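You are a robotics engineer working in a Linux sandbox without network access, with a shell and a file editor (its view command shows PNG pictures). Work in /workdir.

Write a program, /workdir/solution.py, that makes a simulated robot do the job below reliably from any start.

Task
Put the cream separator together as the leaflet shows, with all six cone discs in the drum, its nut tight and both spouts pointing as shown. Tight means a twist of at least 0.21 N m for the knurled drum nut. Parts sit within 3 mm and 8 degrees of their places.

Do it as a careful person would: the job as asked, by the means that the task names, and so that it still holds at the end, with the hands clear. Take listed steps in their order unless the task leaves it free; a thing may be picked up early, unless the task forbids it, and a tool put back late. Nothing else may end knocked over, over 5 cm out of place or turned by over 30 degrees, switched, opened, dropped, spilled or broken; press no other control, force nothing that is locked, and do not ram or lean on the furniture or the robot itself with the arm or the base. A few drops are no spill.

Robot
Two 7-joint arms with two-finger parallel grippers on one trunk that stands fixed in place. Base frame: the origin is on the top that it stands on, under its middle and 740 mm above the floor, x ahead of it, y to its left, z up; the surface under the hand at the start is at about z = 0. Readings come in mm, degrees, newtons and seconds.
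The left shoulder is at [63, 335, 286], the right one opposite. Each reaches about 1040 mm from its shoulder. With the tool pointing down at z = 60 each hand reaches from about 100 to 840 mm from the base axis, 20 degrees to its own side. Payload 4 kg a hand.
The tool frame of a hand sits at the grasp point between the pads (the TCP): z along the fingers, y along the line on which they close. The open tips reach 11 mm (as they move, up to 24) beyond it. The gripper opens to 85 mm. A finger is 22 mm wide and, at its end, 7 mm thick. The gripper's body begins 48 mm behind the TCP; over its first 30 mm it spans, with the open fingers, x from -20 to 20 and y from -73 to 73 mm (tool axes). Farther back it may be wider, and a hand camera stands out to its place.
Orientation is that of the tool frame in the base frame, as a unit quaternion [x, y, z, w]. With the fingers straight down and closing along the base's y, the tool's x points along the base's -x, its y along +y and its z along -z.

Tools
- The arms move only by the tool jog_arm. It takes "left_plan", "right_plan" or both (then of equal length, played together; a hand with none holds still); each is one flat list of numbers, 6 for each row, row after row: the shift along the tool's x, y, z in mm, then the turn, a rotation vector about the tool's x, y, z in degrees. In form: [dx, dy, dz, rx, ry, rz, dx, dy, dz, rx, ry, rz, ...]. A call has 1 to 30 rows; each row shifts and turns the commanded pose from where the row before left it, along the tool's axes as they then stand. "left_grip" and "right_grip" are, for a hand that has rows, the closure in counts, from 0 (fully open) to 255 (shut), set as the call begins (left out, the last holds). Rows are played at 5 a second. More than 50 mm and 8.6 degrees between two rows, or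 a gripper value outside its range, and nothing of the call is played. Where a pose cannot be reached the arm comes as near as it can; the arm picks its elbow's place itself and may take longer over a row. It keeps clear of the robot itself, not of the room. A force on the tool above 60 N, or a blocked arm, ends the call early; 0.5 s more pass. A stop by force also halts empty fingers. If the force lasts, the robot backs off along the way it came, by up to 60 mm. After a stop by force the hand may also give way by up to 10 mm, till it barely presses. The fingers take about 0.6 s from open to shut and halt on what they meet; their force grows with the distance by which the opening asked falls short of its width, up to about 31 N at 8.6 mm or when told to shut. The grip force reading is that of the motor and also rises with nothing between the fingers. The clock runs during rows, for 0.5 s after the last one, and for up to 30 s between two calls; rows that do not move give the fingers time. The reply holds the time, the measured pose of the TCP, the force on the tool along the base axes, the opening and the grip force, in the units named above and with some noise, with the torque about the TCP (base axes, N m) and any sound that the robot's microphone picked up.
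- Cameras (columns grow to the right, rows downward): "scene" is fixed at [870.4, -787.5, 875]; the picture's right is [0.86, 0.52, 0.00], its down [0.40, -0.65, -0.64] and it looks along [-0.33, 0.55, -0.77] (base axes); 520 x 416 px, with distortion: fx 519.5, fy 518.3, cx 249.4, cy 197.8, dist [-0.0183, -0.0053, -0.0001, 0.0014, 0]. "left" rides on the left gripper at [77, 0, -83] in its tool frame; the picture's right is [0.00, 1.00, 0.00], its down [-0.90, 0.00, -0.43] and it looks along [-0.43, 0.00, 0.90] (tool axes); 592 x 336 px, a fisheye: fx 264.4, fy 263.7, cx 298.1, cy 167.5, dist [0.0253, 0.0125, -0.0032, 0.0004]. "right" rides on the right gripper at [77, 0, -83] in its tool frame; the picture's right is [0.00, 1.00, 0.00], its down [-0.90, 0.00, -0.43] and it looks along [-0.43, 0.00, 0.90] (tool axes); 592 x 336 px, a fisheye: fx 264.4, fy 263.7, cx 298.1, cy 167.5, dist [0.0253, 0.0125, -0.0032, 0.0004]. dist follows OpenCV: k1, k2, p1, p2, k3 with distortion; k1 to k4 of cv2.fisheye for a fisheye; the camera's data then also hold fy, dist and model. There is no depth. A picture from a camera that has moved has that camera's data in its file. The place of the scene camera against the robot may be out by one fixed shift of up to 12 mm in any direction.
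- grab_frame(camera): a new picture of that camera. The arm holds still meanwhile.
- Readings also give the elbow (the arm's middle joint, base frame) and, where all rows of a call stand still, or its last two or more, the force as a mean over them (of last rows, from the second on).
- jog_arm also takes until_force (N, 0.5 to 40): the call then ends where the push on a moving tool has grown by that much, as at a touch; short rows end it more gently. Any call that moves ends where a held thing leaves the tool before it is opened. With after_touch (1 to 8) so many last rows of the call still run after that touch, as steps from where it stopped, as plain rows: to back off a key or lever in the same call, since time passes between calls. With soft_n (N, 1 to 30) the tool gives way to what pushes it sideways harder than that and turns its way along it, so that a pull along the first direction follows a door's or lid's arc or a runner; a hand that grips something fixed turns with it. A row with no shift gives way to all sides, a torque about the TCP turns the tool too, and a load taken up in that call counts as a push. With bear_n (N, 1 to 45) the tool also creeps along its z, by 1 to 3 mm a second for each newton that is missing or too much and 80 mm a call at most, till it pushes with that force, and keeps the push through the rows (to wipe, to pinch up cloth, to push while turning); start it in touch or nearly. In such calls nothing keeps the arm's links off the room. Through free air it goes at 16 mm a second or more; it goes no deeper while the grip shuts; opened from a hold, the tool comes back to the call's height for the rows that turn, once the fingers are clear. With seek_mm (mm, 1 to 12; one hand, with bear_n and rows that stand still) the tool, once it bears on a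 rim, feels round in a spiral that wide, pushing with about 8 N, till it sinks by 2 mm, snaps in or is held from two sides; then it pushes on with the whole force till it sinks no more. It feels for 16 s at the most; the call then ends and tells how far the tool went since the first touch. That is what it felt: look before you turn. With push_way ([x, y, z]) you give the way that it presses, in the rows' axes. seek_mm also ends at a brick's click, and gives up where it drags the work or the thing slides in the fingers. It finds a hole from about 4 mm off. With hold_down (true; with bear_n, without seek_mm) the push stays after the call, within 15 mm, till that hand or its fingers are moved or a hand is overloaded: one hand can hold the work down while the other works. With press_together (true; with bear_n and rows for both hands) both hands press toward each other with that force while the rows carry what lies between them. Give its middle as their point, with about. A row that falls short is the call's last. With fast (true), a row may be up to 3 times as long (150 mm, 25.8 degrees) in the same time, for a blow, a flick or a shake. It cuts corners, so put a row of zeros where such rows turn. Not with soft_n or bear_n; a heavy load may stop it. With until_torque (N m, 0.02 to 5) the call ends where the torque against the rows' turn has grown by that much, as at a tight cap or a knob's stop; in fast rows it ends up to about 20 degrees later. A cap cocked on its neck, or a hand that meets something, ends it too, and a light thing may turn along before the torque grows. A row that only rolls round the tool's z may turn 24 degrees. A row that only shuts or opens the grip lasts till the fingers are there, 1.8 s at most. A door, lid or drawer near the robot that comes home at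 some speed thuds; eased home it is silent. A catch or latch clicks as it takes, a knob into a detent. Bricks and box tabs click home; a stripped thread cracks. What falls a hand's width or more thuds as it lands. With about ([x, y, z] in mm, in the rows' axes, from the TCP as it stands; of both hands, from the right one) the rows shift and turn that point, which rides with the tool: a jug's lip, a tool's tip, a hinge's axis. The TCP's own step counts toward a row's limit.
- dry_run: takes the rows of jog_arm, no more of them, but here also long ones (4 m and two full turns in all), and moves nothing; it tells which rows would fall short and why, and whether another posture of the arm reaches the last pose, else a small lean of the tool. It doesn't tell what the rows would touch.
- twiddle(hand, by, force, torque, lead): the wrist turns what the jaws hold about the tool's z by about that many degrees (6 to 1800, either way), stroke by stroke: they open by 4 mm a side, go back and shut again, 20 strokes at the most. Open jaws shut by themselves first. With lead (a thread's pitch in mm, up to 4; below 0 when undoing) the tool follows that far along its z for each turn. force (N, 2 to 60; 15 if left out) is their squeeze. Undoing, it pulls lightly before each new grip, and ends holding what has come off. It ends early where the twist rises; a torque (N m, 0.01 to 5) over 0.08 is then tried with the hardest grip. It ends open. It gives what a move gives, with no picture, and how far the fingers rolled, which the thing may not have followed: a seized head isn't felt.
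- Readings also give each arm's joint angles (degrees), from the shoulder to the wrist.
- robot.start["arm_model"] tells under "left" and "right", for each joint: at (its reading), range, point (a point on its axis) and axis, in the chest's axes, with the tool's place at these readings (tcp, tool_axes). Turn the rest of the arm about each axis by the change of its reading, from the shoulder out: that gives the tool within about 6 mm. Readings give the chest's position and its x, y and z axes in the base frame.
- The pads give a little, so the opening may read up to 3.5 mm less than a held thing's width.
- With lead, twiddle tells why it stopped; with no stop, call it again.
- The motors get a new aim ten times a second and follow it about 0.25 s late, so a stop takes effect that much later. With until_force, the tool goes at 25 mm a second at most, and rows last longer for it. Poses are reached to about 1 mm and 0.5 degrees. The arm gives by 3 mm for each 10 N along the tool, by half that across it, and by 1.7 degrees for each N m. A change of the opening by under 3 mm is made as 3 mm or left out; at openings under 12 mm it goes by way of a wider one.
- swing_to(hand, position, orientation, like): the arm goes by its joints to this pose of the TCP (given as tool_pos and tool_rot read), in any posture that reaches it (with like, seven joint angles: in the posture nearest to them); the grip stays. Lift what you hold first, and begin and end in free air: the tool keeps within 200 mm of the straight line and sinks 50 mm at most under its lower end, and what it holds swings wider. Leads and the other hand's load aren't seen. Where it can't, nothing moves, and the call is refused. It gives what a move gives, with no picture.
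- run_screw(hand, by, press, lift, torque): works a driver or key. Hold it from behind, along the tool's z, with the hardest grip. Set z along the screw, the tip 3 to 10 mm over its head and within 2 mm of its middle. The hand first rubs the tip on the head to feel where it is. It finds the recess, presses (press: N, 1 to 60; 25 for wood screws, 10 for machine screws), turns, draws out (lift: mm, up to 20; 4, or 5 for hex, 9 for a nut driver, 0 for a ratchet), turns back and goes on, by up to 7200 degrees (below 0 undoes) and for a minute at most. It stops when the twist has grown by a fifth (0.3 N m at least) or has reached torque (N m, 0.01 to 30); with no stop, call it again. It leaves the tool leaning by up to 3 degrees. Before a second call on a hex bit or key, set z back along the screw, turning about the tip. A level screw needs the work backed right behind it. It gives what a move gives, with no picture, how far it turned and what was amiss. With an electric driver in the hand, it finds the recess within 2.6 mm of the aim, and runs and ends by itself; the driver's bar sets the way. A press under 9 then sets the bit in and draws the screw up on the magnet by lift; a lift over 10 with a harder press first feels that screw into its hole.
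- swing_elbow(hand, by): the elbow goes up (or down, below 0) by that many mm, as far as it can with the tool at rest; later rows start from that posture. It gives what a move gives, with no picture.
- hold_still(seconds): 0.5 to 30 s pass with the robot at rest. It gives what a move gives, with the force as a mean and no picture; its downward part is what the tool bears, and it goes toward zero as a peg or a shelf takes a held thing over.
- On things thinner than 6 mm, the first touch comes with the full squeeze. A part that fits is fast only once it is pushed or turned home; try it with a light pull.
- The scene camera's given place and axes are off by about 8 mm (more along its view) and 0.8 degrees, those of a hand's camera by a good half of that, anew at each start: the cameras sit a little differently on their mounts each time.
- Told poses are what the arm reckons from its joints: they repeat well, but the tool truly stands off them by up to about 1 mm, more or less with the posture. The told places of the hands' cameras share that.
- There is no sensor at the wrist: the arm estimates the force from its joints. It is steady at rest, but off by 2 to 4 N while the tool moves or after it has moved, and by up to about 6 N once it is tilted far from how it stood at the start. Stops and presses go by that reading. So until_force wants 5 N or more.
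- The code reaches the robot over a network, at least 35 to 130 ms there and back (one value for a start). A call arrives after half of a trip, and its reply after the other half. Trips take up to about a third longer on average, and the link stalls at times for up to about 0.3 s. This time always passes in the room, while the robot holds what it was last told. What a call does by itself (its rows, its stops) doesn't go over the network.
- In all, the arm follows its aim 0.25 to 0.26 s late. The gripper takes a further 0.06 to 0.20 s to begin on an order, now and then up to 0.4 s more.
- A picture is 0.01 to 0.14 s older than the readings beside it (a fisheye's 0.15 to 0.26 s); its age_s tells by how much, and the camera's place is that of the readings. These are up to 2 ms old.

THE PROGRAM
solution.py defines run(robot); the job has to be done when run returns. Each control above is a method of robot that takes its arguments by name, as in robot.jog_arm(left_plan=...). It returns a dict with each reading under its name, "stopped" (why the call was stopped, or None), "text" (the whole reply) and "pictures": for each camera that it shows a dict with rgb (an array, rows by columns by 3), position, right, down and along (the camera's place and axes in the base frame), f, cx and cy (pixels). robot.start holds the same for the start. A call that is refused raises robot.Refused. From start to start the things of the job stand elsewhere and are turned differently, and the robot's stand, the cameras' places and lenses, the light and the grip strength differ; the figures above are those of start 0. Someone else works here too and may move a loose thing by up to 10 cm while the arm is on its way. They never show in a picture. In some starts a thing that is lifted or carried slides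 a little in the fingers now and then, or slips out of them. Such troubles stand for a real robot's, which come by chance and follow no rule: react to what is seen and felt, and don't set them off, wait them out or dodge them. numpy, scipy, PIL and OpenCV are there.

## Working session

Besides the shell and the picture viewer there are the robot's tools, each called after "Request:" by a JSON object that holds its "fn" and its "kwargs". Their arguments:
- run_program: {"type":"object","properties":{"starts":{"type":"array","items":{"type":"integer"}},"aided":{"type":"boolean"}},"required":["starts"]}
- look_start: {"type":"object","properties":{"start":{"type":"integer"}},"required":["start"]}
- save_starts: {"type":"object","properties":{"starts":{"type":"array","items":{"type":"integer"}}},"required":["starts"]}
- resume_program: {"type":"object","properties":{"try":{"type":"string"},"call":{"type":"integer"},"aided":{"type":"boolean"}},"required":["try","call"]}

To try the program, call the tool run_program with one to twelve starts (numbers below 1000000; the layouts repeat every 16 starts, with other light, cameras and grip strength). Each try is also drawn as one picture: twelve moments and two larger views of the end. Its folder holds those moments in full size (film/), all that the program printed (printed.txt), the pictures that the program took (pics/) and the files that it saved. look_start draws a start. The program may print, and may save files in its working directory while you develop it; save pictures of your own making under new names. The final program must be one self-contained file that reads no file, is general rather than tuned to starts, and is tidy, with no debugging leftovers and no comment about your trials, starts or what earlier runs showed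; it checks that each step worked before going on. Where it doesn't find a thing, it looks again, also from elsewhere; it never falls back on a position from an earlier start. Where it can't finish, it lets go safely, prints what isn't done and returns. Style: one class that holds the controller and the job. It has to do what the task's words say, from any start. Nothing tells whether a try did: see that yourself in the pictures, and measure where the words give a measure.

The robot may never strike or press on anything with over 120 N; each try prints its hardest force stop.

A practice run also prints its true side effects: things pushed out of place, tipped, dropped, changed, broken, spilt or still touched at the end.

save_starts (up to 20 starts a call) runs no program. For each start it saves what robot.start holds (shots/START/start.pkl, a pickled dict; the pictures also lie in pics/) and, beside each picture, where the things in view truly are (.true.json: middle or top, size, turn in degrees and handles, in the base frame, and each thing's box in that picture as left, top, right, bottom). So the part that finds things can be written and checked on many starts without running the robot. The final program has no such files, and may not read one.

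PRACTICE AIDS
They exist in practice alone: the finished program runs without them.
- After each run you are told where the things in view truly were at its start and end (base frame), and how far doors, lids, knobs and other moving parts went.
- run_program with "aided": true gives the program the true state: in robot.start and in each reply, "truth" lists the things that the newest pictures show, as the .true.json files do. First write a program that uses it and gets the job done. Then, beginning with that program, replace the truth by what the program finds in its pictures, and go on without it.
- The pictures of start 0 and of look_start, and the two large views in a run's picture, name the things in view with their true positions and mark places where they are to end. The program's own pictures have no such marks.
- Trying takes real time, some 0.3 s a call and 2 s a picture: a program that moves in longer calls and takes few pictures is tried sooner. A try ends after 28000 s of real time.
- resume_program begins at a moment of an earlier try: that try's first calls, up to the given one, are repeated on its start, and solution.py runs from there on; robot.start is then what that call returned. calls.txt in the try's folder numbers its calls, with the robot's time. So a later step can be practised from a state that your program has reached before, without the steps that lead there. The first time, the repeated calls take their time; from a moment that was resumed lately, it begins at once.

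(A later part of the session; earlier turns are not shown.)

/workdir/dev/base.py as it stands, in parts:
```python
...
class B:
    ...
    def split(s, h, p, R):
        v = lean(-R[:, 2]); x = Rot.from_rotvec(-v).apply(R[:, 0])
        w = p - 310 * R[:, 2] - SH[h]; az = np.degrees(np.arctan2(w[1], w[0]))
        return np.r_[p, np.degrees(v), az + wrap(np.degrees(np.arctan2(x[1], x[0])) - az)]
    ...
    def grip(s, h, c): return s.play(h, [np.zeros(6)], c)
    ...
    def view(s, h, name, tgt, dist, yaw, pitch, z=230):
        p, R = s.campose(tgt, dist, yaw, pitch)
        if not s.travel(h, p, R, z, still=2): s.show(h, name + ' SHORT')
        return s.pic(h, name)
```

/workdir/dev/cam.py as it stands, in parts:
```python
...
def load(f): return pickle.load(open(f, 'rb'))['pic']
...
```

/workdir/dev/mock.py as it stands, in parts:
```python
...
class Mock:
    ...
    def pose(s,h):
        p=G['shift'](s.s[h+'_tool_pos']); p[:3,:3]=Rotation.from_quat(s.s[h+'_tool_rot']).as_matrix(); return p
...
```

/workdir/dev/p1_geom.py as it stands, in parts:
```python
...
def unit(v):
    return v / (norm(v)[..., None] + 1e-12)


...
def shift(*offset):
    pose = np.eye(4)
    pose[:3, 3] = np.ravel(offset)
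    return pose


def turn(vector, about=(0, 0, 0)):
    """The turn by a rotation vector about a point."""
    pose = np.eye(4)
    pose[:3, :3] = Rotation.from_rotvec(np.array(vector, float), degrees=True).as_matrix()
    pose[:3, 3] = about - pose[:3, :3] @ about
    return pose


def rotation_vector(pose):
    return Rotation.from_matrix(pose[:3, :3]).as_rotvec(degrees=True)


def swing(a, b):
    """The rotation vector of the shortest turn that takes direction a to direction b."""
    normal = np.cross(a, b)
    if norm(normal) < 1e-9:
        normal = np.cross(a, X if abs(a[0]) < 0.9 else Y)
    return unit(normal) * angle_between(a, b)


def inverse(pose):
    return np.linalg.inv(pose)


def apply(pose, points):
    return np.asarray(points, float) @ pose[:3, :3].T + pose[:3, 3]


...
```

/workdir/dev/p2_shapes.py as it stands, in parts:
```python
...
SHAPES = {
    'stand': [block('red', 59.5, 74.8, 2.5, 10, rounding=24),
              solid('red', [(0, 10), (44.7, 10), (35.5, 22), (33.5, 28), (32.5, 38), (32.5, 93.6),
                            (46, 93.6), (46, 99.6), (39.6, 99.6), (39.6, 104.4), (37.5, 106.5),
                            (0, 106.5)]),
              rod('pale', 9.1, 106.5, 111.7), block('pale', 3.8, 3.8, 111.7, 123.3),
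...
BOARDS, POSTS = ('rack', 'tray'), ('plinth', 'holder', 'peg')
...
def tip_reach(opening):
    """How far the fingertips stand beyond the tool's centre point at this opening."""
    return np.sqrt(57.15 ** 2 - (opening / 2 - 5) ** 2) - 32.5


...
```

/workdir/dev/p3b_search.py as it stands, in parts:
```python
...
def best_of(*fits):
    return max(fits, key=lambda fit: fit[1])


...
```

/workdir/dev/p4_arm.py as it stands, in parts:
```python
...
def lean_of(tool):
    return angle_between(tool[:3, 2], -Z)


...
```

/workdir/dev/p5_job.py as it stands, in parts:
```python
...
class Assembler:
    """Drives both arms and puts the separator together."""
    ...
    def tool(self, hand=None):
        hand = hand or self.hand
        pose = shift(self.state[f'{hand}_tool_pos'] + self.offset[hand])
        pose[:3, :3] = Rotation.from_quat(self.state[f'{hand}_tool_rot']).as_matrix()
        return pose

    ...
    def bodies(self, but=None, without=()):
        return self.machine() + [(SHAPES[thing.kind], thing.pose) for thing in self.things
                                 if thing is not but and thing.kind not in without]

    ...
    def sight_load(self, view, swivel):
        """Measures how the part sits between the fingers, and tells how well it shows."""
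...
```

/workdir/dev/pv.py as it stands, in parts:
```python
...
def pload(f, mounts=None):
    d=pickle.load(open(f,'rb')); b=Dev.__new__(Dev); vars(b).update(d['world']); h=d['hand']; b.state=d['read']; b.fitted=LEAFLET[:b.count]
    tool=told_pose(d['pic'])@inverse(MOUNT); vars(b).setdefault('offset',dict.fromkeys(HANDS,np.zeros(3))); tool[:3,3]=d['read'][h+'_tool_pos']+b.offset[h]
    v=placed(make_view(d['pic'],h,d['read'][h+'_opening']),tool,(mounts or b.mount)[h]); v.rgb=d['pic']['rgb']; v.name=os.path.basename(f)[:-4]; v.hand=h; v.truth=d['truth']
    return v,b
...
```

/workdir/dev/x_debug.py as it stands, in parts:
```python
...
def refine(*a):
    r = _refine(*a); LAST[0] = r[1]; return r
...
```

```bash
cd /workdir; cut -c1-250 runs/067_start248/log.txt
```

```text
  push short 0.2 off [-0.6  0.8  0.2] F [3.7, 0.9, -3.0] n 168
  held 0.44 d [ 0.1 -0.1 -0.7] [-0.   1.3 -0. ] open 8.0 p0169_r_crank ['T[502.0, -24.0, 48.0] y94.0 t1 z[10.0, 87.0]'] [501.5 -59.3  80.2]
  stand 0.61 d [-0.3 -0.3 -0.2] drift [-0.1 -0.1] yaw 94.8 ['T[509.0, -145.0, 62.0] y95.0 t0 z[0.0, 124.0]']
EST crank [499.9 -34.4  48. ] [502.7 -68.8  74.8] x [ 0.    0.01 -1.  ] z [-0.09  1.    0.01] stand [ 510.2 -157.1    0.1] z[ 0. -0.] yaw 94.8 [ 509.3 -146.1    0.1]
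TRUE {'name': 'separator stand', 'centre': [509.0, -145.0, 62.0], 'size': [142.0, 150.0, 124.0], 'yaw': 95.0, 'tilt': 0, 'foot_top_z': [0.0, 124.0]}
TRUE {'name': 'crank', 'centre': [502.0, -33.0, 43.0], 'size': [69.0, 22.0, 76.0], 'yaw': 95.0, 'tilt': 2, 'foot_top_z': [5.0, 82.0]}
   ![173] stopped in row 4 (right hand): touch
  push short 33.1 off [-3.4 32.9 -0.7] F [3.7, 1.7, -4.1] n 173
  push short 0.4 off [ 0.4 -1.3  0.4] F [3.8, -1.4, -2.1] n 175
  held 0.44 d [ 0.1  0.  -0. ] [ 0. -0. -0.] open 8.0 p0176_r_crank ['T[502.0, -26.0, 48.0] y94.0 t2 z[9.0, 87.0]'] [502.4 -61.7  80.2]
  stand 0.60 d [ 0.2 -0.  -0.1] drift [ 0.1 -0. ] yaw 94.8 ['T[509.0, -145.0, 62.0] y95.0 t0 z[0.0, 124.0]']
EST crank [499.4 -34.9  44.4] [502.4 -68.8  71.8] x [-0.01 -0.01 -1.  ] z [-0.09  1.   -0.01] stand [ 510.4 -157.1    0. ] z[ 0. -0.] yaw 94.8 [ 509.4 -146.1    0. ]
TRUE {'name': 'separator stand', 'centre': [509.0, -145.0, 62.0], 'size': [142.0, 150.0, 124.0], 'yaw': 95.0, 'tilt': 0, 'foot_top_z': [0.0, 124.0]}
TRUE {'name': 'crank', 'centre': [501.0, -33.0, 40.0], 'size': [69.0, 22.0, 76.0], 'yaw': 95.0, 'tilt': 2, 'foot_top_z': [1.0, 79.0]}
   ![180] stopped in row 4 (right hand): touch
  push short 32.8 off [-3.2 32.6 -1.9] F [3.6, 1.4, -3.5] n 180
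  push short 0.8 off [0.6 0.6 0.8] F [3.8, 1.0, -4.3] n 182
  held 0.43 d [-0.1  0.  -0. ] [0. 0. 0.] open 8.0 p0183_r_crank ['T[504.0, -24.0, 50.0] y95.0 t1 z[11.0, 88.0]'] [504.5 -59.9  81.5]
  stand 0.63 d [-0.2  0.   0.1] drift [-0.1 -0. ] yaw 94.8 ['T[509.0, -145.0, 62.0] y95.0 t0 z[0.0, 124.0]']
EST crank [502.1 -34.   49.1] [505.1 -68.   76.3] x [-0.   -0.01 -1.  ] z [-0.09  1.   -0.01] stand [ 510.2 -157.1    0.1] z[ 0. -0.] yaw 94.8 [ 509.3 -146.1    0.1]
TRUE {'name': 'separator stand', 'centre': [509.0, -145.0, 62.0], 'size': [142.0, 150.0, 124.0], 'yaw': 95.0, 'tilt': 0, 'foot_top_z': [0.0, 124.0]}
TRUE {'name': 'crank', 'centre': [504.0, -32.0, 44.0], 'size': [69.0, 22.0, 76.0], 'yaw': 95.0, 'tilt': 2, 'foot_top_z': [6.0, 83.0]}
   ![187] stopped in row 4 (right hand): touch
  push short 32.9 off [-3.3 32.7 -0.6] F [5.0, 2.7, -1.7] n 187
  push short 0.8 off [ 1.3 -1.7  0.8] F [3.7, -1.0, -0.2] n 189
  held 0.43 d [ 0.  -0.  -0.1] [-0.   0.2 -0. ] open 8.0 p0190_r_crank ['T[501.0, -27.0, 47.0] y94.0 t2 z[9.0, 86.0]'] [501.2 -62.3  79.5]
  stand 0.59 d [ 0.1  0.1 -0.1] drift [0. 0.] yaw 94.9 ['T[509.0, -145.0, 62.0] y95.0 t0 z[0.0, 124.0]']
EST crank [497.4 -34.1  42.8] [500.7 -68.2  70. ] x [-0.01 -0.   -1.  ] z [-0.09  1.   -0.  ] stand [ 510.3 -157.     0.1] z[ 0. -0.] yaw 94.9 [ 509.4 -146.     0.1]
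TRUE {'name': 'separator stand', 'centre': [509.0, -145.0, 62.0], 'size': [142.0, 150.0, 124.0], 'yaw': 95.0, 'tilt': 0, 'foot_top_z': [0.0, 124.0]}
TRUE {'name': 'crank', 'centre': [499.0, -33.0, 38.0], 'size': [69.0, 22.0, 76.0], 'yaw': 96.0, 'tilt': 2, 'foot_top_z': [0.0, 77.0]}
   ![194] stopped in row 4 (right hand): touch
  push short 32.8 off [-3.3 32.7 -2.3] F [5.0, 2.0, -4.4] n 194
  push short 0.3 off [0.1 1.1 0.3] F [4.2, 0.8, -2.6] n 196
  held 0.42 d [0.1 0.  0.1] [ 0.  -0.1 -0. ] open 8.0 p0197_r_crank ['T[502.0, -24.0, 48.0] y95.0 t2 z[10.0, 87.0]'] [502.2 -59.4  79.9]
  stand 0.59 d [ 0.  -0.4  0.2] drift [ 0.  -0.2] yaw 94.9 ['T[509.0, -145.0, 62.0] y95.0 t0 z[0.0, 124.0]']
EST crank [500.8 -34.8  47.7] [503.7 -69.1  74.6] x [ 0.01  0.01 -1.  ] z [-0.09  1.    0.01] stand [ 510.4 -157.4    0.3] z[ 0. -0.] yaw 94.9 [ 509.4 -146.5    0.3]
TRUE {'name': 'separator stand', 'centre': [509.0, -145.0, 62.0], 'size': [142.0, 150.0, 124.0], 'yaw': 95.0, 'tilt': 0, 'foot_top_z': [0.0, 124.0]}
TRUE {'name': 'crank', 'centre': [502.0, -33.0, 43.0], 'size': [69.0, 22.0, 76.0], 'yaw': 96.0, 'tilt': 1, 'foot_top_z': [5.0, 82.0]}
   ![201] stopped in row 4 (right hand): touch
  push short 33.5 off [-2.9 33.3  0.2] F [5.3, 0.5, -3.6] n 201
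```

```bash
cd /workdir/dev; export OMP_NUM_THREADS=1 OPENBLAS_NUM_THREADS=1; cat > t76.py <<'EOF'
"""score of the held crank along the view, for several subsets of its shape"""
exec(open('pv.py').read().split("if __name__")[0])
def first_lineup(run):
    for f in sorted(glob.glob(f'/workdir/runs/{run}/p*_crank.pkl')):
        d=pickle.load(open(f,'rb'))
        if d['world']['load'] is not None and d['world']['load'].grip.to_seat:
            v,b=pload(f)
            if lean_of(v.tool)>50: return v,b
def landscape(v,b,shape,depths,ys=0.3):
    others=b.bodies(without=BOARDS); pads=v.tool@shift(0,0,tip_reach(7.9)-5); axes,pinch=pads[:3,:3].T,pads[:3,3]
    before=v.tool@b.load.held; before=turn(swing(before[:3,2],-axes[1]),pinch)@before
    hub=apply(before,12*Z); ray=hub-v.pose[:3,3]; ray=unit(ray-axes[1]*(ray@axes[1]))
    fr=shift(hub); fr[:3,:3]=np.array([np.cross(axes[1],ray),axes[1],ray]).T
    out=[]
    for d in depths:
        p,s=refine([v],shape,shift(d*ray)@before,(3,ys,0.02,0.05,3,0.05),others,(4,2,2),shift(d*ray)@fr)
        out.append((s,(inverse(fr)@shift(apply(p,12*Z)))[:3,3],rotation_vector(inverse(fr)@p@inverse(before)@fr)[1]))
    return out
if __name__=='__main__':
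  D=np.arange(-6,13,1.5)
  for run in sys.argv[1:]:
    v,b=first_lineup(run); print(run,v.name); print('   depth',' '.join(f'{d:5.1f}' for d in D))
    for name,shape,ys in (('all',SHAPES['crank'],1),('all y',SHAPES['crank'],0.2),('hub',SHAPES['crank'][:1],1)):
        L=landscape(v,b,shape,D,ys); k=np.argmax([l[0] for l in L])
        print(f'{name:>8}',' '.join(f'{l[0]:5.2f}' for l in L),'best',L[k][1].round(1),round(L[k][2],1))
EOF
python3 t76.py 066_start248 049_start123 058_start174 054_start150 046_start109 063_start225 065_start233 065_start228 065_start229 065_start230 065_start231 065_start232
```

```text
066_start248 p0088_r_crank
   depth  -6.0  -4.5  -3.0  -1.5   0.0   1.5   3.0   4.5   6.0   7.5   9.0  10.5  12.0
     all  0.39  0.41  0.42  0.41  0.43  0.43  0.43  0.46  0.49  0.46  0.39  0.43  0.40 best [-0.5  0.3  6. ] -1.5
   all y  0.14  0.16  0.18  0.20  0.26  0.29  0.36  0.44  0.47  0.44  0.37  0.32  0.26 best [-0.5  0.1  6. ] -1.4
     hub  0.10  0.33  0.38  0.35  0.34  0.37  0.44  0.62  0.73  0.68  0.50  0.45  0.45 best [-0.5  0.2  6. ] -0.5
049_start123 p0039_l_crank
   depth  -6.0  -4.5  -3.0  -1.5   0.0   1.5   3.0   4.5   6.0   7.5   9.0  10.5  12.0
     all  0.39  0.43  0.50  0.55  0.52  0.48  0.45  0.43  0.44  0.44  0.44  0.43  0.44 best [-0.2  0.5 -1.5] 0.3
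   all y  0.38  0.42  0.47  0.48  0.44  0.41  0.38  0.39  0.40  0.42  0.42  0.41  0.42 best [-0.2  0.1 -1.5] 0.4
     hub  0.43  0.42  0.50  0.67  0.70  0.57  0.43  0.43  0.43  0.45  0.44  0.43  0.40 best [-0.1  0.7 -0. ] -0.0
058_start174 p0041_l_crank
   depth  -6.0  -4.5  -3.0  -1.5   0.0   1.5   3.0   4.5   6.0   7.5   9.0  10.5  12.0
     all  0.50  0.51  0.50  0.48  0.57  0.62  0.56  0.47  0.45  0.45  0.44  0.43  0.42 best [1.8 0.5 1.5] 0.7
   all y  0.38  0.38  0.39  0.44  0.53  0.54  0.48  0.41  0.41  0.41  0.40  0.39  0.39 best [1.8 0.2 1.5] 0.8
     hub  0.40  0.41  0.42  0.47  0.70  0.83  0.67  0.43  0.41  0.40  0.40  0.39  0.39 best [1.8 0.5 1.5] -0.1
054_start150 p0039_l_crank
   depth  -6.0  -4.5  -3.0  -1.5   0.0   1.5   3.0   4.5   6.0   7.5   9.0  10.5  12.0
     all  0.44  0.46  0.51  0.52  0.46  0.38  0.36  0.35  0.36  0.36  0.37  0.38  0.37 best [-0.2  0.3 -1.5] 0.9
   all y  0.34  0.42  0.49  0.50  0.44  0.38  0.33  0.29  0.27  0.24  0.24  0.24  0.24 best [-0.2  0.1 -1.5] 0.9
     hub  0.39  0.47  0.67  0.71  0.60  0.48  0.46  0.45  0.44  0.44  0.44  0.42  0.41 best [-0.2  0.2 -1.5] -0.2
046_start109 p0041_l_crank
   depth  -6.0  -4.5  -3.0  -1.5   0.0   1.5   3.0   4.5   6.0   7.5   9.0  10.5  12.0
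     all  0.47  0.47  0.51  0.61  0.61  0.54  0.51  0.51  0.51  0.50  0.49  0.49  0.48 best [-0.  -0.4 -0. ] -0.2
   all y  0.41  0.43  0.44  0.52  0.55  0.47  0.40  0.40  0.39  0.38  0.37  0.36  0.35 best [ 0.  -0.2 -0. ] -0.2
     hub  0.38  0.36  0.42  0.67  0.77  0.61  0.44  0.47  0.47  0.47  0.45  0.45  0.46 best [ 0.  -0.3 -0. ] -0.2
063_start225 p0088_l_crank
   depth  -6.0  -4.5  -3.0  -1.5   0.0   1.5   3.0   4.5   6.0   7.5   9.0  10.5  12.0
     all  0.42  0.40  0.37  0.43  0.46  0.38  0.38  0.38  0.39  0.40  0.40  0.39  0.38 best [ 0.2  0.2 -0. ] 0.3
   all y  0.25  0.28  0.33  0.43  0.46  0.40  0.37  0.33  0.29  0.25  0.20  0.16  0.15 best [ 0.2  0.1 -0. ] 0.4
     hub  0.39  0.42  0.40  0.65  0.78  0.59  0.49  0.46  0.45  0.44  0.43  0.34  0.34 best [ 0.2  0.2 -0. ] -0.1
065_start233 p0045_l_crank
   depth  -6.0  -4.5  -3.0  -1.5   0.0   1.5   3.0   4.5   6.0   7.5   9.0  10.5  12.0
     all  0.41  0.39  0.42  0.47  0.46  0.57  0.61  0.56  0.48  0.47  0.47  0.42  0.42 best [0.7 0.4 3. ] 1.1
   all y  0.33  0.30  0.34  0.40  0.43  0.55  0.58  0.51  0.47  0.46  0.46  0.41  0.41 best [0.7 0.2 3. ] 1.2
     hub  0.41  0.39  0.46  0.47  0.54  0.75  0.77  0.60  0.47  0.44  0.45  0.40  0.41 best [0.7 0.3 3. ] 0.1
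065_start228 p0041_l_crank
   depth  -6.0  -4.5  -3.0  -1.5   0.0   1.5   3.0   4.5   6.0   7.5   9.0  10.5  12.0
     all  0.41  0.42  0.46  0.52  0.58  0.48  0.45  0.43  0.42  0.42  0.43  0.40  0.41 best [ 0.1 -0.4 -0. ] -0.2
   all y  0.42  0.44  0.44  0.45  0.50  0.49  0.44  0.42  0.41  0.41  0.41  0.38  0.39 best [ 0.1 -0.1  0. ] -0.2
     hub  0.40  0.40  0.46  0.72  0.74  0.47  0.43  0.45  0.47  0.46  0.44  0.39  0.39 best [ 0.1 -0.5 -0. ] -0.5
065_start229 p0072_l_crank
   depth  -6.0  -4.5  -3.0  -1.5   0.0   1.5   3.0   4.5   6.0   7.5   9.0  10.5  12.0
     all  0.40  0.41  0.46  0.57  0.54  0.44  0.41  0.40  0.39  0.34  0.33  0.33  0.33 best [ 0.4  0.4 -1.5] 0.2
   all y  0.30  0.34  0.43  0.51  0.47  0.42  0.40  0.40  0.38  0.33  0.31  0.29  0.27 best [ 0.3  0.2 -1.5] 0.2
     hub  0.38  0.43  0.48  0.76  0.72  0.50  0.47  0.45  0.46  0.38  0.38  0.38  0.37 best [ 0.3  0.4 -1.5] -0.3
065_start230 p0041_l_crank
   depth  -6.0  -4.5  -3.0  -1.5   0.0   1.5   3.0   4.5   6.0   7.5   9.0  10.5  12.0
     all  0.41  0.42  0.47  0.60  0.57  0.48  0.45  0.43  0.42  0.43  0.42  0.35  0.35 best [-0.   0.5 -1.5] 0.6
   all y  0.27  0.34  0.41  0.49  0.45  0.43  0.42  0.41  0.43  0.43  0.42  0.34  0.33 best [-0.1  0.2 -1.5] 0.6
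     hub  0.41  0.40  0.45  0.74  0.72  0.47  0.44  0.43  0.44  0.45  0.45  0.33  0.32 best [-0.1  0.5 -1.5] -0.2
065_start231 p0042_l_crank
   depth  -6.0  -4.5  -3.0  -1.5   0.0   1.5   3.0   4.5   6.0   7.5   9.0  10.5  12.0
     all  0.40  0.40  0.46  0.46  0.51  0.42  0.38  0.36  0.36  0.36  0.36  0.29  0.29 best [ 0.1  0.3 -0. ] 0.2
   all y  0.30  0.30  0.34  0.46  0.48  0.41  0.37  0.36  0.37  0.36  0.35  0.31  0.30 best [ 0.   0.1 -0. ] 0.3
     hub  0.43  0.38  0.44  0.65  0.76  0.54  0.45  0.43  0.43  0.45  0.45  0.32  0.31 best [ 0.   0.3 -0. ] -0.5
065_start232 p0040_l_crank
   depth  -6.0  -4.5  -3.0  -1.5   0.0   1.5   3.0   4.5   6.0   7.5   9.0  10.5  12.0
     all  0.38  0.40  0.42  0.50  0.56  0.55  0.48  0.43  0.41  0.38  0.36  0.33  0.31 best [ 0.1 -0.2  0. ] -0.5
   all y  0.34  0.38  0.43  0.50  0.56  0.54  0.47  0.37  0.30  0.30  0.28  0.27  0.24 best [ 0.1 -0.1  0. ] -0.7
     hub  0.42  0.41  0.40  0.60  0.73  0.71  0.54  0.44  0.43  0.41  0.36  0.35  0.29 best [ 0.1 -0.2  0. ] -0.3
```

```bash
cd /workdir/dev; export OMP_NUM_THREADS=1 OPENBLAS_NUM_THREADS=1; sed -n 140,301p p3b_search.py; cat ed.py
```

```text
            poses.append(turn(Z * yaw) @ rest)
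    best[~free] = -1
    for _ in range(count):
        row, column = (int(c) for c in np.unravel_index(best.argmax(), MAP_SIZE))
        yield shift(*(MAP_CORNER + (row * CELL, column * CELL)), 0) @ poses[which[row, column]]
        cv2.circle(best, (column, row), 10, -1, -1)


def paint_match(views, shape, pose, others=()):
    """The share of a shape's coloured faces that show their paint in the views."""
    shares = []
    for view in views:
        points, paints = painted(shape, pose, view.pose[:3, 3], [*others, *view.hand_bodies])
        pixels = project(view, points)
        seen = in_picture(view, pixels)
        if seen.any():
            colours = sample(view.image, pixels[None, seen])[0]
            shares += list(paint_shares(view, colours)[paints[seen], np.arange(seen.sum())])
    return np.mean(shares) if shares else 0.0


def darkest(views, pose, others):
    """The sealing ring's pose, shifted to where its face is darkest.

    Edges alone mislead on the drum bottom, whose rim and step are just as wide as the ring.
    """
    offsets, brightness = grid((12, 0.5), (12, 0.5), (0, 1)), 0
    face = apply(pose, np.array([radius * heading(angle) + 4 * Z
                                 for radius in (25, 28) for angle in range(0, 360, 6)]))
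    for view in views:
        seen = face[~hidden(face, view.pose[:3, 3], [*others, *view.hand_bodies])]
        if len(seen):
            brightness += sample(view.image, project(view, seen[:, None] + offsets)).max(2).sum(0)
    return shift(offsets[(brightness + 0.01 * norm(offsets)).argmin()]) @ pose


def blackness(views, kind, pose, others):
    """A factor on the score of a fit: small for a sealing ring that doesn't look black."""
    if kind != 'sealing ring':
        return 1
    return min(0.4 + 2 * paint_match(views, SHAPES[kind], pose, others), 1)


def own_up(pose):
    """The direction of that axis of a thing which points upward."""
    axis = np.abs(pose[2, :3]).argmax()
    return pose[:3, axis] * np.sign(pose[2, axis])


def resting(kind, pose, floor=0):
    return raised(pose, floor - apply(pose, skin_of(SHAPES[kind]))[:, 2].min())


def attitudes(kind):
    """The ways in which a thing may stand on the table or on a board, as candidates wants them."""
    level, all_round = np.eye(4), range(0, 360, 6)
    if kind in FIXTURES:
        return [(level, all_round if kind == 'stand' else np.arange(-15, 15.1, 1.5))]
    if kind == 'crank' or 'spout' in kind:
        lying = turn(X * 90 * (kind == 'crank'))
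        return [(resting(kind, lying, floor), all_round) for floor in (0, 10)]
    skin = skin_of(SHAPES[kind])
    foot = np.hypot(*skin[skin[:, 2] < 0.1, :2].T).max()
    tilts = np.degrees(np.arcsin(np.minimum(10 / foot / np.array([2.6, 1.8, 1.25]), 0.55)))
    return [*((resting(kind, level, floor), [0]) for floor in (0, 10)),
            *((resting(kind, turn(Y * tilt)), range(0, 360, 45)) for tilt in tilts)]


def rests(shape, pose, ground):
    """The ways in which a shape can rest about there: as given, level, or over a board's edge."""
    skin = skin_of(shape)
    pivot = apply(pose, skin.mean(0))

    def lowered(attitude):
        return raised(attitude, -headroom(ground, attitude, skin))

    level = lowered(turn(swing(own_up(pose), Z), pivot) @ pose)
    found = [pose] + [level] * bool(np.abs(level - pose).max() > 0.6 or is_tipped(pose))
    points = apply(level, skin)
    borne = points[:, 2] < ground[cells_of(points)] + 6
    if points[:, 2].min() > 0.5 and not ground[cells_of(points)].all():
        away = unit((pivot - points[borne].mean(0)) * (1, 1, 0))
        for tilt in range(2, 40, 2):
            tipped = lowered(turn(np.cross(Z, away) * tilt, pivot) @ level)
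            if apply(tipped, skin)[:, 2].min() < 0.5:
                return [*found, tipped]
    return found


def is_tipped(pose):
    return angle_between(own_up(pose), Z) > 1


def nearest_views(views, pose, count=2):
    return sorted(views, key=lambda view: norm((view.pose - pose)[:2, 3]))[:count]


def other_attitudes(views, kind, guess, others):
    """The three likeliest poses of a thing about where a guess has it, in whatever attitude."""
    shape, offsets = SHAPES[kind], grid((15, 1.5), (15, 1.5), (0, 1))
    middle, nearest = skin_of(shape).mean(0), nearest_views(views, guess)
    poses = [turn(Z * yaw) @ rest for rest, yaws in attitudes(kind) for yaw in yaws]
    poses = [shift(apply(guess - pose, middle) * (1, 1, 0)) @ pose for pose in poses]
    poses = sorted(poses, key=lambda pose: norm(rotation_vector(inverse(guess) @ pose)))[:26]
    scores = np.array([slide(nearest, shape, pose, offsets, others) for pose in poses])
    return [shift(offsets[scores[k].argmax()]) @ poses[k] for k in np.argsort(-scores.max(1))[:3]]


def best_of(*fits):
    return max(fits, key=lambda fit: fit[1])


def ranked(fits):
    return sorted(fits, key=lambda fit: -fit[1])


def rated(views, shape, pose, spread, others, reaches=(4, 3, 2)):
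    """The refined pose, and a score that counts its paints as well as its edges."""
    pose, score = refine(views, shape, pose, spread, others, reaches)
    return pose, score + 0.2 * paint_match(views, shape, pose, others)


def best_fit(views, kind, guesses, ground, others):
    """The pose near one of the guesses in which a thing fits the views best, and its score."""
    shape, fits = SHAPES[kind], []
    for guess in guesses:
        nearest = nearest_views(views, guess)
        for pose in [guess] if kind in FIXTURES else rests(shape, guess, ground):
            tipped = is_tipped(pose)
            pose, score = rated(nearest, shape, pose, TIPPED if tipped else FLAT, others)
            if tipped:
                beneath = ground[cells_of(apply(pose, skin_of(shape) * 1.15))]
                score -= 0.03 if np.ptp(beneath) > 5 else 0.1
            fits.append((pose, score))
    return best_of(*fits)


def nudged(views, shape, pose, others, offsets, turns=((0, 0, 0),), about=None, toll=0):
    """The best of the poses that one of the turns and one of the offsets give.

    about: the point about which it turns, if not its origin. toll: what each mm of offset costs.
    """
    poses = [turn(vector, pose[:3, 3] if about is None else about) @ pose for vector in turns]
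    scores = np.array([slide(views, shape, turned, offsets, others) for turned in poses])
    which, where = np.unravel_index((scores - toll * norm(offsets)).argmax(), scores.shape)
    return shift(offsets[where]) @ poses[which]


def aimed(views, kind, pose, others):
    """A spout's pose, turned about its axis so that its pipe fits best, and how well that shows."""
    body, piece = SHAPES[kind]
    others, near = [([body], pose), *others], grid((1.5, 0.75), (1.5, 0.75), (0, 1))

    def merit(turned):
        return (slide(views, [piece], turned, near, others).max()
                + paint_match(views, [piece], turned, others))

    pose = max((pose @ turn(Z * yaw) for yaw in range(0, 360, 3)), key=merit)
    spread = (0.1, 0.1, 0.5, 0.1, 0.1, 3)
    pose, score = refine(views, [piece], pose, spread, others, (4, 3, 2), pose)
    share = paint_match(views, [piece], pose, others)
    return pose, score + 0.2 * share if share > 0.18 else share
def sub(f, a, b, n=1):
    s = open(f).read(); assert s.count(a) >= 1, (f, a[:60]); assert n != 1 or s.count(a) == 1, (f, a[:60], s.count(a)); open(f, 'w').write(s.replace(a, b))
def between(f, a, b, new):
    s = open(f).read(); assert s.count(a) == 1, (a, s.count(a)); i = s.index(a); j = s.index(b, i); open(f, 'w').write(s[:i] + new + s[j:])
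```

```bash
cd /workdir/dev; export OMP_NUM_THREADS=1 OPENBLAS_NUM_THREADS=1; cat >> p3b_search.py <<'EOF'


def ranged(view, pose, others):
    """A held crank's pose, moved along the line of sight till its hub has the size that shows.

    The long edges of its arm and handle fit about equally well at any distance.
    """
    hub, frame = SHAPES['crank'][:1], view.tool.copy()
    frame[:3, 3] = apply(pose, hub[0].middle)
    sight = frame[:3, :3] @ unit((frame - view.pose)[:3, 3] @ frame[:3, :3] * (1, 0, 1))
    spread = (1.5, 1, 1.5, 0.05, 3, 0.05)
    return best_of(*(refine([view], hub, step @ pose, spread, others, (4, 2, 2), step @ frame)
                     for step in (shift(sight * depth) for depth in np.arange(-12, 13, 1.5))))
EOF
cat > t77.py <<'EOF'
"""held crank: old and new estimate from perturbed beliefs"""
exec(open('t76.py').read().split("if __name__=='__main__':\n  D")[0])
import time
runs=[r.split('/')[-1] for r in sorted(glob.glob('/workdir/runs/06[356]_start*')+glob.glob('/workdir/runs/05[478]_start*'))][int(sys.argv[1])::2]
def hubof(v,held): return apply(held,12*Z)
def err(a,b): return np.r_[(apply(a,12*Z)-apply(b,12*Z))[[0,2]],rotation_vector(a@inverse(b))[1]]
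E={'old':[],'new':[]}
for run in runs:
    r=first_lineup(run)
    if not r: continue
    v,b=r; others=b.bodies(without=BOARDS); h0=b.load.held.copy(); rng=np.random.default_rng(1)
    def est(h):
        b.load.held=h; sc=Assembler.sight_load(b,v,3); old=b.load.held
        p,s=ranged(v,v.tool@old,others); return old,inverse(v.tool)@p,sc,s
    t=time.time(); o0,n0,sc,s=est(h0); t=time.time()-t; line=''
    for k in range(4):
        h=shift(rng.uniform(-6,6),0,rng.uniform(-8,4))@turn(Y*rng.uniform(-7,7),np.array([0,0,15.]))@h0
        try: o,n,_,s2=est(h)
        except RuntimeError: line+=' unseen'; continue
        E['old'].append(err(o,o0)); E['new'].append(err(n,n0)); line+=f' {err(n,n0).round(1)}{s2:.2f}'
    print(run[:3],run[-3:],f'{sc:.2f} {s:.2f}','new-old',err(n0,o0).round(1),'|',line,flush=True)
for k,e in E.items(): e=np.abs(e); print(k,'median',np.median(e,0).round(2),'90%',np.percentile(e,90,0).round(2),'max',e.max(0).round(1))
EOF
(python3 t77.py 0 > /tmp/a0.txt &  python3 t77.py 1 > /tmp/a1.txt; wait); cat /tmp/a0.txt /tmp/a1.txt | cut -c1-200
```

```text
054 150 0.51 0.73 new-old [ 0.6 -1.2 -0.3] |  [-0.1  0.1  0.3]0.73 [-0.2  0.4  0.2]0.73 [ 0.   0.2 -1.2]0.71 [-0.   0.   0.1]0.73
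054 152 0.52 0.75 new-old [ 0.1 -0.1 -0.1] |  [-0.   0.2 -0.7]0.74 [ 0.1 -0.1 -0.9]0.74 [-0.3  0.6  0. ]0.74 [-0.3  0.3  2.5]0.77
054 154 0.63 0.81 new-old [-0.   0.1 -0.3] |  [ 0.1 -0.1 -0.1]0.80 [ 2.2 -0.4 -2. ]0.55 [ 0.1  0.1 -1.2]0.79 [-0.2  0.4  0. ]0.81
054 156 0.56 0.77 new-old [ 0.  -0.1 -0.3] |  [ 0.  -0.1 -0.1]0.77 [ 0.  -0.  -0.1]0.77 [ 0. -0.  0.]0.77 [ 0.   0.1 -2.6]0.77
054 158 0.53 0.72 new-old [-0.1  0.1 -0.5] |  [-0.2  0.5  0. ]0.71 [  7.6 -10.1  -3. ]0.41 [ 0.  -0.   0.1]0.71 [-0.1  0.3 -4.2]0.67
054 160 0.60 0.68 new-old [-0.   0.   0.3] |  [-0.6 -0.2 16.8]0.80 [-0.   0.1 -0.5]0.67 [ 0.3 -0.5 -2.7]0.61 [ 0.6 -1.1 -2.8]0.61
057 151 0.49 0.72 new-old [ 0.  -0.  -0.4] |  [-0.2  0.4  0. ]0.73 [ 0.   0.1 -0.2]0.71 [-0.   0.1  0. ]0.72 [-0.2  0.3 -0. ]0.73
057 172 0.51 0.74 new-old [-0.4  0.8 -0.2] |  [ 0.1 -0.3  0. ]0.75 [ 0.2 -0.4 -0.1]0.75 [ 0. -0.  0.]0.74 [ 0.1 -0.2 -3.4]0.71
057 174 0.63 0.74 new-old [ 0.1 -0.1 -0.4] |  [-5.5 14.9 -4.5]0.43 [ 10.  -13.5  -2.5]0.45 [ 0.2 -0.2 -0.1]0.73 [-3.5  1.1 -1.1]0.39
057 176 0.50 0.75 new-old [-0.1  0.3 -0.2] |  [-0.  -0.   0.1]0.75 [  1.5  -1.  -24.7]0.55 [-0.2  0.5  0. ]0.75 [  0.3   1.3 -21.9]0.56
057 178 0.45 0.69 new-old [ 0.1 -0.1 -0.4] |  [ 0.1 -0.1 -0. ]0.68 [ 0. -0.  0.]0.69 [ 0. -0.  0.]0.68 [-0.2  0.4 -0.1]0.67
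057 180 0.59 0.71 new-old [ 0.1 -0.1 -0.4] |  [ 0.1 -0.2  0.1]0.71 [ 1.7  2.4 -2.2]0.40 [-3.1  8.4 -1.1]0.43 [-0.1  0.1  0. ]0.71
058 174 0.63 0.75 new-old [ 0.  -0.1  0.5] |  [-0.3  0.3  5.6]0.82 [  0.4   0.4 -15.6]0.65 [-0.3  0.1  6.1]0.83 [-0.3  0.2  6. ]0.83
058 179 0.51 0.75 new-old [-0.   0.2  0.1] |  [-0.2  0.3  0.8]0.75 [ 0.  -0.  -0.2]0.73 [-0.3  0.6  0.3]0.75 [ 0.  -0.   0.1]0.74
058 182 0.54 0.73 new-old [-0.4  0.8 -0.1] |  [ 0.3 -0.6 -0.1]0.73 [ 0.2 -0.4 -0.1]0.73 [ 0.2 -0.4  0.1]0.75 [ 0.2 -0.3  0.1]0.75
058 184 0.56 0.73 new-old [ 0.1 -0.  -0.1] |  [-0.5  0.8  1. ]0.73 [-0.3  0.4  1. ]0.74 [ 0. -0.  0.]0.73 [ 0.2 -0.3 -2.2]0.71
058 186 0.54 0.63 new-old [ 0.  -0.2 -0.5] |  [-0.   0.   0.3]0.63 [  0.5   0.7 -20.9]0.47 [-0.1  0.1  0.3]0.63 [-2.7  0.1 -2.3]0.38
058 188 0.45 0.79 new-old [ 0.  -0.  -0.5] |  [ 0.1 -0.1 -0.1]0.78 [-0.  -0.2  2.2]0.74 [-0.2  0.3 -0.1]0.79 [-0.  0.  0.]0.79
063 212 0.64 0.78 new-old [-0.   0.  -0.4] |  [-0.1  0.1 -0. ]0.78 [-0.3  0.6 -0.1]0.78 [-0.1  0.2  0.1]0.79 [-0.  0.  0.]0.78
063 216 0.53 0.79 new-old [ 0.  -0.1 -0.1] |  [-0.2  0.4  0.1]0.78 [-0.   0.2 -1.2]0.77 [-0.1  0.3 -0. ]0.78 [-0.2  0.4 -0.4]0.78
063 221 0.54 0.75 new-old [ 0.  -0.  -0.1] |  [ 0.  -0.1 -0. ]0.74 [-0.1  0.3  0. ]0.75 [-0.1  0.3  0.1]0.75 [ 0.3 -0.3 -7.4]0.65
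063 223 0.56 0.80 new-old [ 0.1 -0.1 -0.2] |  [ 0.2 -0.3  0.2]0.81 [ 2.5 -0.4 -2.2]0.45 [ 2.4 -0.6 -1.5]0.46 [-8.5 -7.8 13.4]0.39
063 225 0.46 0.77 new-old [-0.   0.  -0.3] |  [-0.   0.1 -0. ]0.78 [-0.  -0.1  2. ]0.76 [-0.1  0.3  0.1]0.78 [-0.2  0.3  0.1]0.77
065 227 0.52 0.73 new-old [-0.   0.1 -0. ] |  [ 0.1 -0.1 -0.1]0.72 [-0.2  0.3 -0.1]0.72 [-0.2  0.5 -0.4]0.71 [-1.5 -3.6 -0.5]0.49
065 229 0.57 0.79 new-old [ 0.1 -0.1 -0.4] |  [ 0.2 -0.4 -0.1]0.78 [-0.   0.  -0.2]0.79 [ 0.1 -0.3  0. ]0.79 [ 0. -0.  0.]0.79
065 231 0.52 0.76 new-old [ 0.  -0.1 -0.6] |  [ 0.  -0.1 -0. ]0.76 [ 0.   0.  -0.3]0.76 [-0.1  0.2 -0. ]0.75 [  0.2   0.8 -14.9]0.64
065 233 0.58 0.79 new-old [-0.2  0.2 -0.1] |  [-0.   0.1  0.1]0.79 [  0.4   0.8 -21.2]0.67 [  0.2   1.2 -19.6]0.68 [  0.3   0.7 -16.2]0.67
065 235 0.61 0.72 new-old [ 0.  -0.  -0.1] |  [ 0.1 -0.3  0.2]0.72 [ 5.4 -2.4 -2.9]0.45 [ 0.2 -0.1 -0.3]0.73 [ 0.  -0.   0.3]0.72
065 237 0.55 0.72 new-old [ 0.  -0.  -0.3] |  [-0.3  0.6  0. ]0.73 [-0.2  0.4 -0. ]0.73 [ 0.  -0.   0.1]0.73 [-0.2  0.4  0.2]0.73
066 239 0.38 0.64 new-old [-0.4  0.8 -0.3] |  [ 0.1 -0.3  0.1]0.65 [ 0.1 -0.1 -0.2]0.64 [ 0.1 -0.3  0.5]0.64 [  0.5   2.5 -24.1]0.41
066 241 0.57 0.73 new-old [ 0.1 -0.2 -0.3] |  [ 0.1 -0.1 -0.1]0.73 [-0.  0. -0.]0.73 [-0.   0.2 -0.3]0.73 [ 0.1 -0.2 -0. ]0.73
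066 243 0.54 0.76 new-old [ 0.1 -0.2 -0.3] |  [ 0.1 -0.1 -0.2]0.76 [ 0.  -0.1 -0.2]0.76 [ 0.1 -0.3 -0. ]0.75 [ 0. -0.  0.]0.76
066 245 0.56 0.76 new-old [ 0.1 -0.1 -0.4] |  [ 0.1 -0.1 -0.1]0.76 [ 0.2 -0.  -4.9]0.72 [ 0. -0.  0.]0.76 [ 0.2 -0.1 -3.6]0.74
066 247 0.64 0.79 new-old [-0.   0.  -0.1] |  [-0.   0.1 -0. ]0.79 [ 0.   0.3 -5.5]0.75 [-0.3  0.7  0. ]0.78 [-0.2  0.3  0.1]0.80
066 249 0.48 0.70 new-old [ 0.  -0.1 -0.3] |  [-0.   0.1 -0.1]0.70 [-0.   0.2  0.1]0.69 [-0.   0.   1.2]0.70 [ 0. -0.  0.]0.70
old median [0.36 0.73 0.16] 90% [3.13 3.03 6.37] max [ 8.3 10.3 24.8]
new median [0.13 0.25 0.15] 90% [0.7  0.85 5.62] max [10.  14.9 24.7]
054 151 0.52 0.73 new-old [ 0.1 -0.1 -0.4] |  [-0.1  0.1 -0. ]0.74 [  0.6   0.7 -23.9]0.56 [ 0.2 -0.4  0.1]0.74 [ 0.  -0.   0.1]0.74
054 153 0.55 0.71 new-old [ 0.1 -0.2 -0.4] |  [ 0.1 -0.1 -0.4]0.72 [ 0.2 -0.3 -0.7]0.72 [ 0.  -0.   0.1]0.72 [ 0.2 -0.2 -3.1]0.70
054 155 0.61 0.76 new-old [ 0.  -0.1 -0.3] |  [ 0.1 -0.1 -0.1]0.76 [ 0.  -0.1 -0.1]0.76 [ 0.2 -0.3 -0. ]0.76 [ 0.  -0.   0.1]0.76
054 157 0.53 0.65 new-old [ 0.2 -0.5  0.2] |  [ 0.2 -0.4 -0.1]0.65 [ 0.2 -0.3 -0.1]0.65 [ 1.6 -0.7 -2.4]0.54 [ 0.3 -0.6  0. ]0.65
054 159 0.54 0.73 new-old [ 0.2 -0.3 -0.5] |  [ 0.1 -0.1 -0. ]0.73 [ 0.1 -0.2 -0. ]0.73 [ 0. -0.  0.]0.72 [  0.1   0.9 -14.3]0.62
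054 161 0.59 0.80 new-old [ 0.1 -0.3 -0.1] |  [ 0.  -0.1 -0.4]0.79 [ 0.1 -0.2 -0.6]0.77 [-0.   0.2 -0.3]0.78 [ 0.1 -0.1 -2.9]0.75
057 171 0.52 0.72 new-old [-0.   0.2 -0. ] |  [-0.1  0.2 -0.1]0.72 [-0.3  0.6 -0.2]0.72 [-0.1  0.2  0. ]0.73 [-0.1  0.3 -0. ]0.73
057 173 0.46 0.71 new-old [-0.5  1.  -0.1] |  [ 0.1 -0.2 -0. ]0.72 unseen [ 0.2 -0.1 -1.3]0.69 [-4.3  1.2  3.2]0.36
057 175 0.54 0.74 new-old [ 0.  -0.  -0.2] |  [ 0.  -0.1 -1. ]0.72 [ 0.1 -0.2 -1.5]0.72 [ 0. -0.  0.]0.74 [ 0.1 -0.2 -3.2]0.71
057 177 0.57 0.77 new-old [ 0.1 -0.1 -0.2] |  [ 1.7  1.5 -4.1]0.53 [ 2.6 -1.3 -1. ]0.55 [ 2.7 -1.5 -1.1]0.54 [ 0. -0.  0.]0.78
057 179 0.50 0.75 new-old [0.  0.  0.1] |  [-0.2  0.4  0.8]0.73 [ 0.  -0.  -0.3]0.75 [-0.  -0.1  0.5]0.72 [-0.2  0.3  0.7]0.72
057 181 0.56 0.75 new-old [ 0.1 -0.3 -0.4] |  [ 0.1 -0.3  0.1]0.74 [-11.7  -9.8  17.9]0.58 [ 0.2 -0.3  0.1]0.73 [-11.3 -10.4  17.6]0.57
058 175 0.58 0.82 new-old [-0.1  0.3 -0.3] |  [-0.1  0.2  0.1]0.83 [ 0.  -0.  -0.1]0.82 [-0.1  0.1  0.1]0.83 [-0.1  0.2  0.1]0.83
058 180 0.55 0.69 new-old [ 0.1 -0.1 -0.3] |  [ 0.1 -0.3  0.1]0.69 [ 0.1 -0.3 -0.1]0.69 [-0. -0.  0.]0.69 [ 0.1 -0.4  0. ]0.69
058 183 0.49 0.75 new-old [ 0.   0.  -0.2] |  [-0.3  0.5 -0.3]0.75 [-0.1  0.3 -0.2]0.75 [ 0. -0.  0.]0.75 [-0.2  0.3 -0.2]0.75
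058 185 0.52 0.75 new-old [ 0.  -0.  -0.5] |  [ 0.1 -0.1 -0.1]0.75 [-0.1  0.3 -0.2]0.75 [ 0.  -0.1  0.2]0.75 [-0.2  0.3 -0. ]0.74
058 187 0.51 0.68 new-old [ 0.1 -0.1 -0.4] |  [ 0.1 -0.1 -0.1]0.69 [ 0.2 -0.3 -0.1]0.68 [ 0. -0.  0.]0.68 [ 0.   0.  -0.3]0.68
058 189 0.50 0.73 new-old [-0.   0.1 -0.2] |  [-0.2  0.4  0. ]0.73 [-0.   0.1  0.3]0.72 [0.  0.1 0.2]0.72 [-4.2  1.7 -0.8]0.37
063 215 0.60 0.71 new-old [ 0.1 -0.3 -0.2] |  [ 0.1 -0.3  0.1]0.71 [  0.3 -29.8  19.5]0.48 [-0.1  0.2  0. ]0.70 [-6.6  2.7  0.5]0.33
063 217 0.40 0.62 new-old [ 0.1 -0.1 -0.4] |  [ 0.1 -0.2 -0. ]0.62 [ 0.3 -0.5  0.1]0.60 [ 0.  -0.1  1. ]0.60 [-2.6 -4.5  0.8]0.35
063 222 0.61 0.76 new-old [-0.   0.1 -0.4] |  [-0.   0.1 -0. ]0.76 [ 0.  -0.  -0.1]0.76 [-0.1  0.2  0. ]0.76 [-0.  0.  0.]0.76
063 224 0.52 0.75 new-old [ 0.1 -0.1 -0.4] |  [-0.2  0.3  0. ]0.74 [-0.1  0.3 -0.2]0.73 [-0.1  0.3  0. ]0.74 [-0.   0.1  0.5]0.75
063 226 0.59 0.76 new-old [-0.5  0.9 -0.3] |  [ 0.1 -0.2  0.1]0.76 [ 0.  -0.  -0.1]0.76 [ 0.  -0.   0.1]0.76 [-0.  0. -0.]0.76
065 228 0.58 0.79 new-old [ 0.4 -0.9 -0.2] |  [-0.1  0.3 -0. ]0.81 [-10.4 -21.4  23.5]0.55 [-0.2  0.6 -5.8]0.67 [-0.3  0.8 -5.3]0.69
065 230 0.61 0.78 new-old [ 0.1 -0.1 -0.6] |  [-0.2  0.3  0. ]0.78 [ 3.8 -1.3 -2.1]0.39 [-0.1  0.1 -0.1]0.78 [-0.2  0.3 -0. ]0.78
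065 232 0.57 0.74 new-old [ 0.   0.  -0.2] |  [-0.1  0.3 -0.4]0.75 [-0.1  0.4 -0.4]0.75 [ 0.  -0.1  0.2]0.74 [-0.  0.  0.]0.74
065 234 0.54 0.79 new-old [-0.5  0.9 -0.4] |  [ 0.1 -0.2  0.1]0.78 [ 0.2 -0.4 -0. ]0.78 [ 0.2 -0.4  0.1]0.78 [-3.1 -0.6 -1.2]0.34
065 236 0.53 0.78 new-old [-0.   0.1 -0.6] |  [-0.3  0.4 -0. ]0.78 [-0.1  0.2 -0. ]0.78 [ 0. -0.  0.]0.78 [-0.1  0.2  0.2]0.79
065 238 0.57 0.80 new-old [-0.5  1.  -0.3] |  [ 0.   0.3 -5.7]0.69 [  1.    0.2 -27.8]0.57 [ 0.2 -0.5  0.1]0.79 [  0.8   0.5 -26.1]0.61
066 240 0.51 0.72 new-old [-0.1  0.  -0.4] |  [-0.2  0.4  0.1]0.72 [ 0.1  0.1 -4.3]0.70 [-0.1  0.3  0.1]0.73 [ 0.   0.1 -3.5]0.71
066 242 0.41 0.63 new-old [-0.   0.1  0. ] |  [-0.3  0.6 -0.1]0.64 [-0.1  0.2 -0. ]0.64 [-0.1  0.2  0.1]0.64 [-0.2  0.4  0. ]0.64
066 244 0.59 0.76 new-old [ 0.7 -1.3 -0.4] |  [-0.1  0.2 -5.5]0.71 [-0.1  0.2 -0.2]0.77 [-0.1  0.2 -0.1]0.76 [ 0.1 -0.2  0.1]0.76
066 246 0.62 0.79 new-old [-0.   0.  -0.2] |  [ 0.1 -0.2 -0.1]0.78 [ 0.  -0.1 -0.1]0.79 [-0.1  0.2  0.1]0.79 [-0.1  0.2  0. ]0.79
066 248 0.42 0.74 new-old [-2.3  5.5 -0.5] |  [-0.   0.2 -1.3]0.74 [ 0.1 -0.1 -1.4]0.73 [ 0.   0.3 -0.8]0.73 [-0.   0.3 -2.9]0.72
066 250 0.50 0.72 new-old [ 0.  -0.  -0.3] |  [ 0.  -0.1 -0.1]0.71 [  1.9  -1.9 -25. ]0.56 [ 1.1  0.2 -1.3]0.49 [  1.5  -1.2 -23.4]0.56
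old median [0.31 0.59 0.13] 90% [3.08 2.96 5.22] max [11.7 25.8 28.8]
new median [0.11 0.23 0.13] 90% [1.52 0.96 4.49] max [11.7 29.8 27.8]
```

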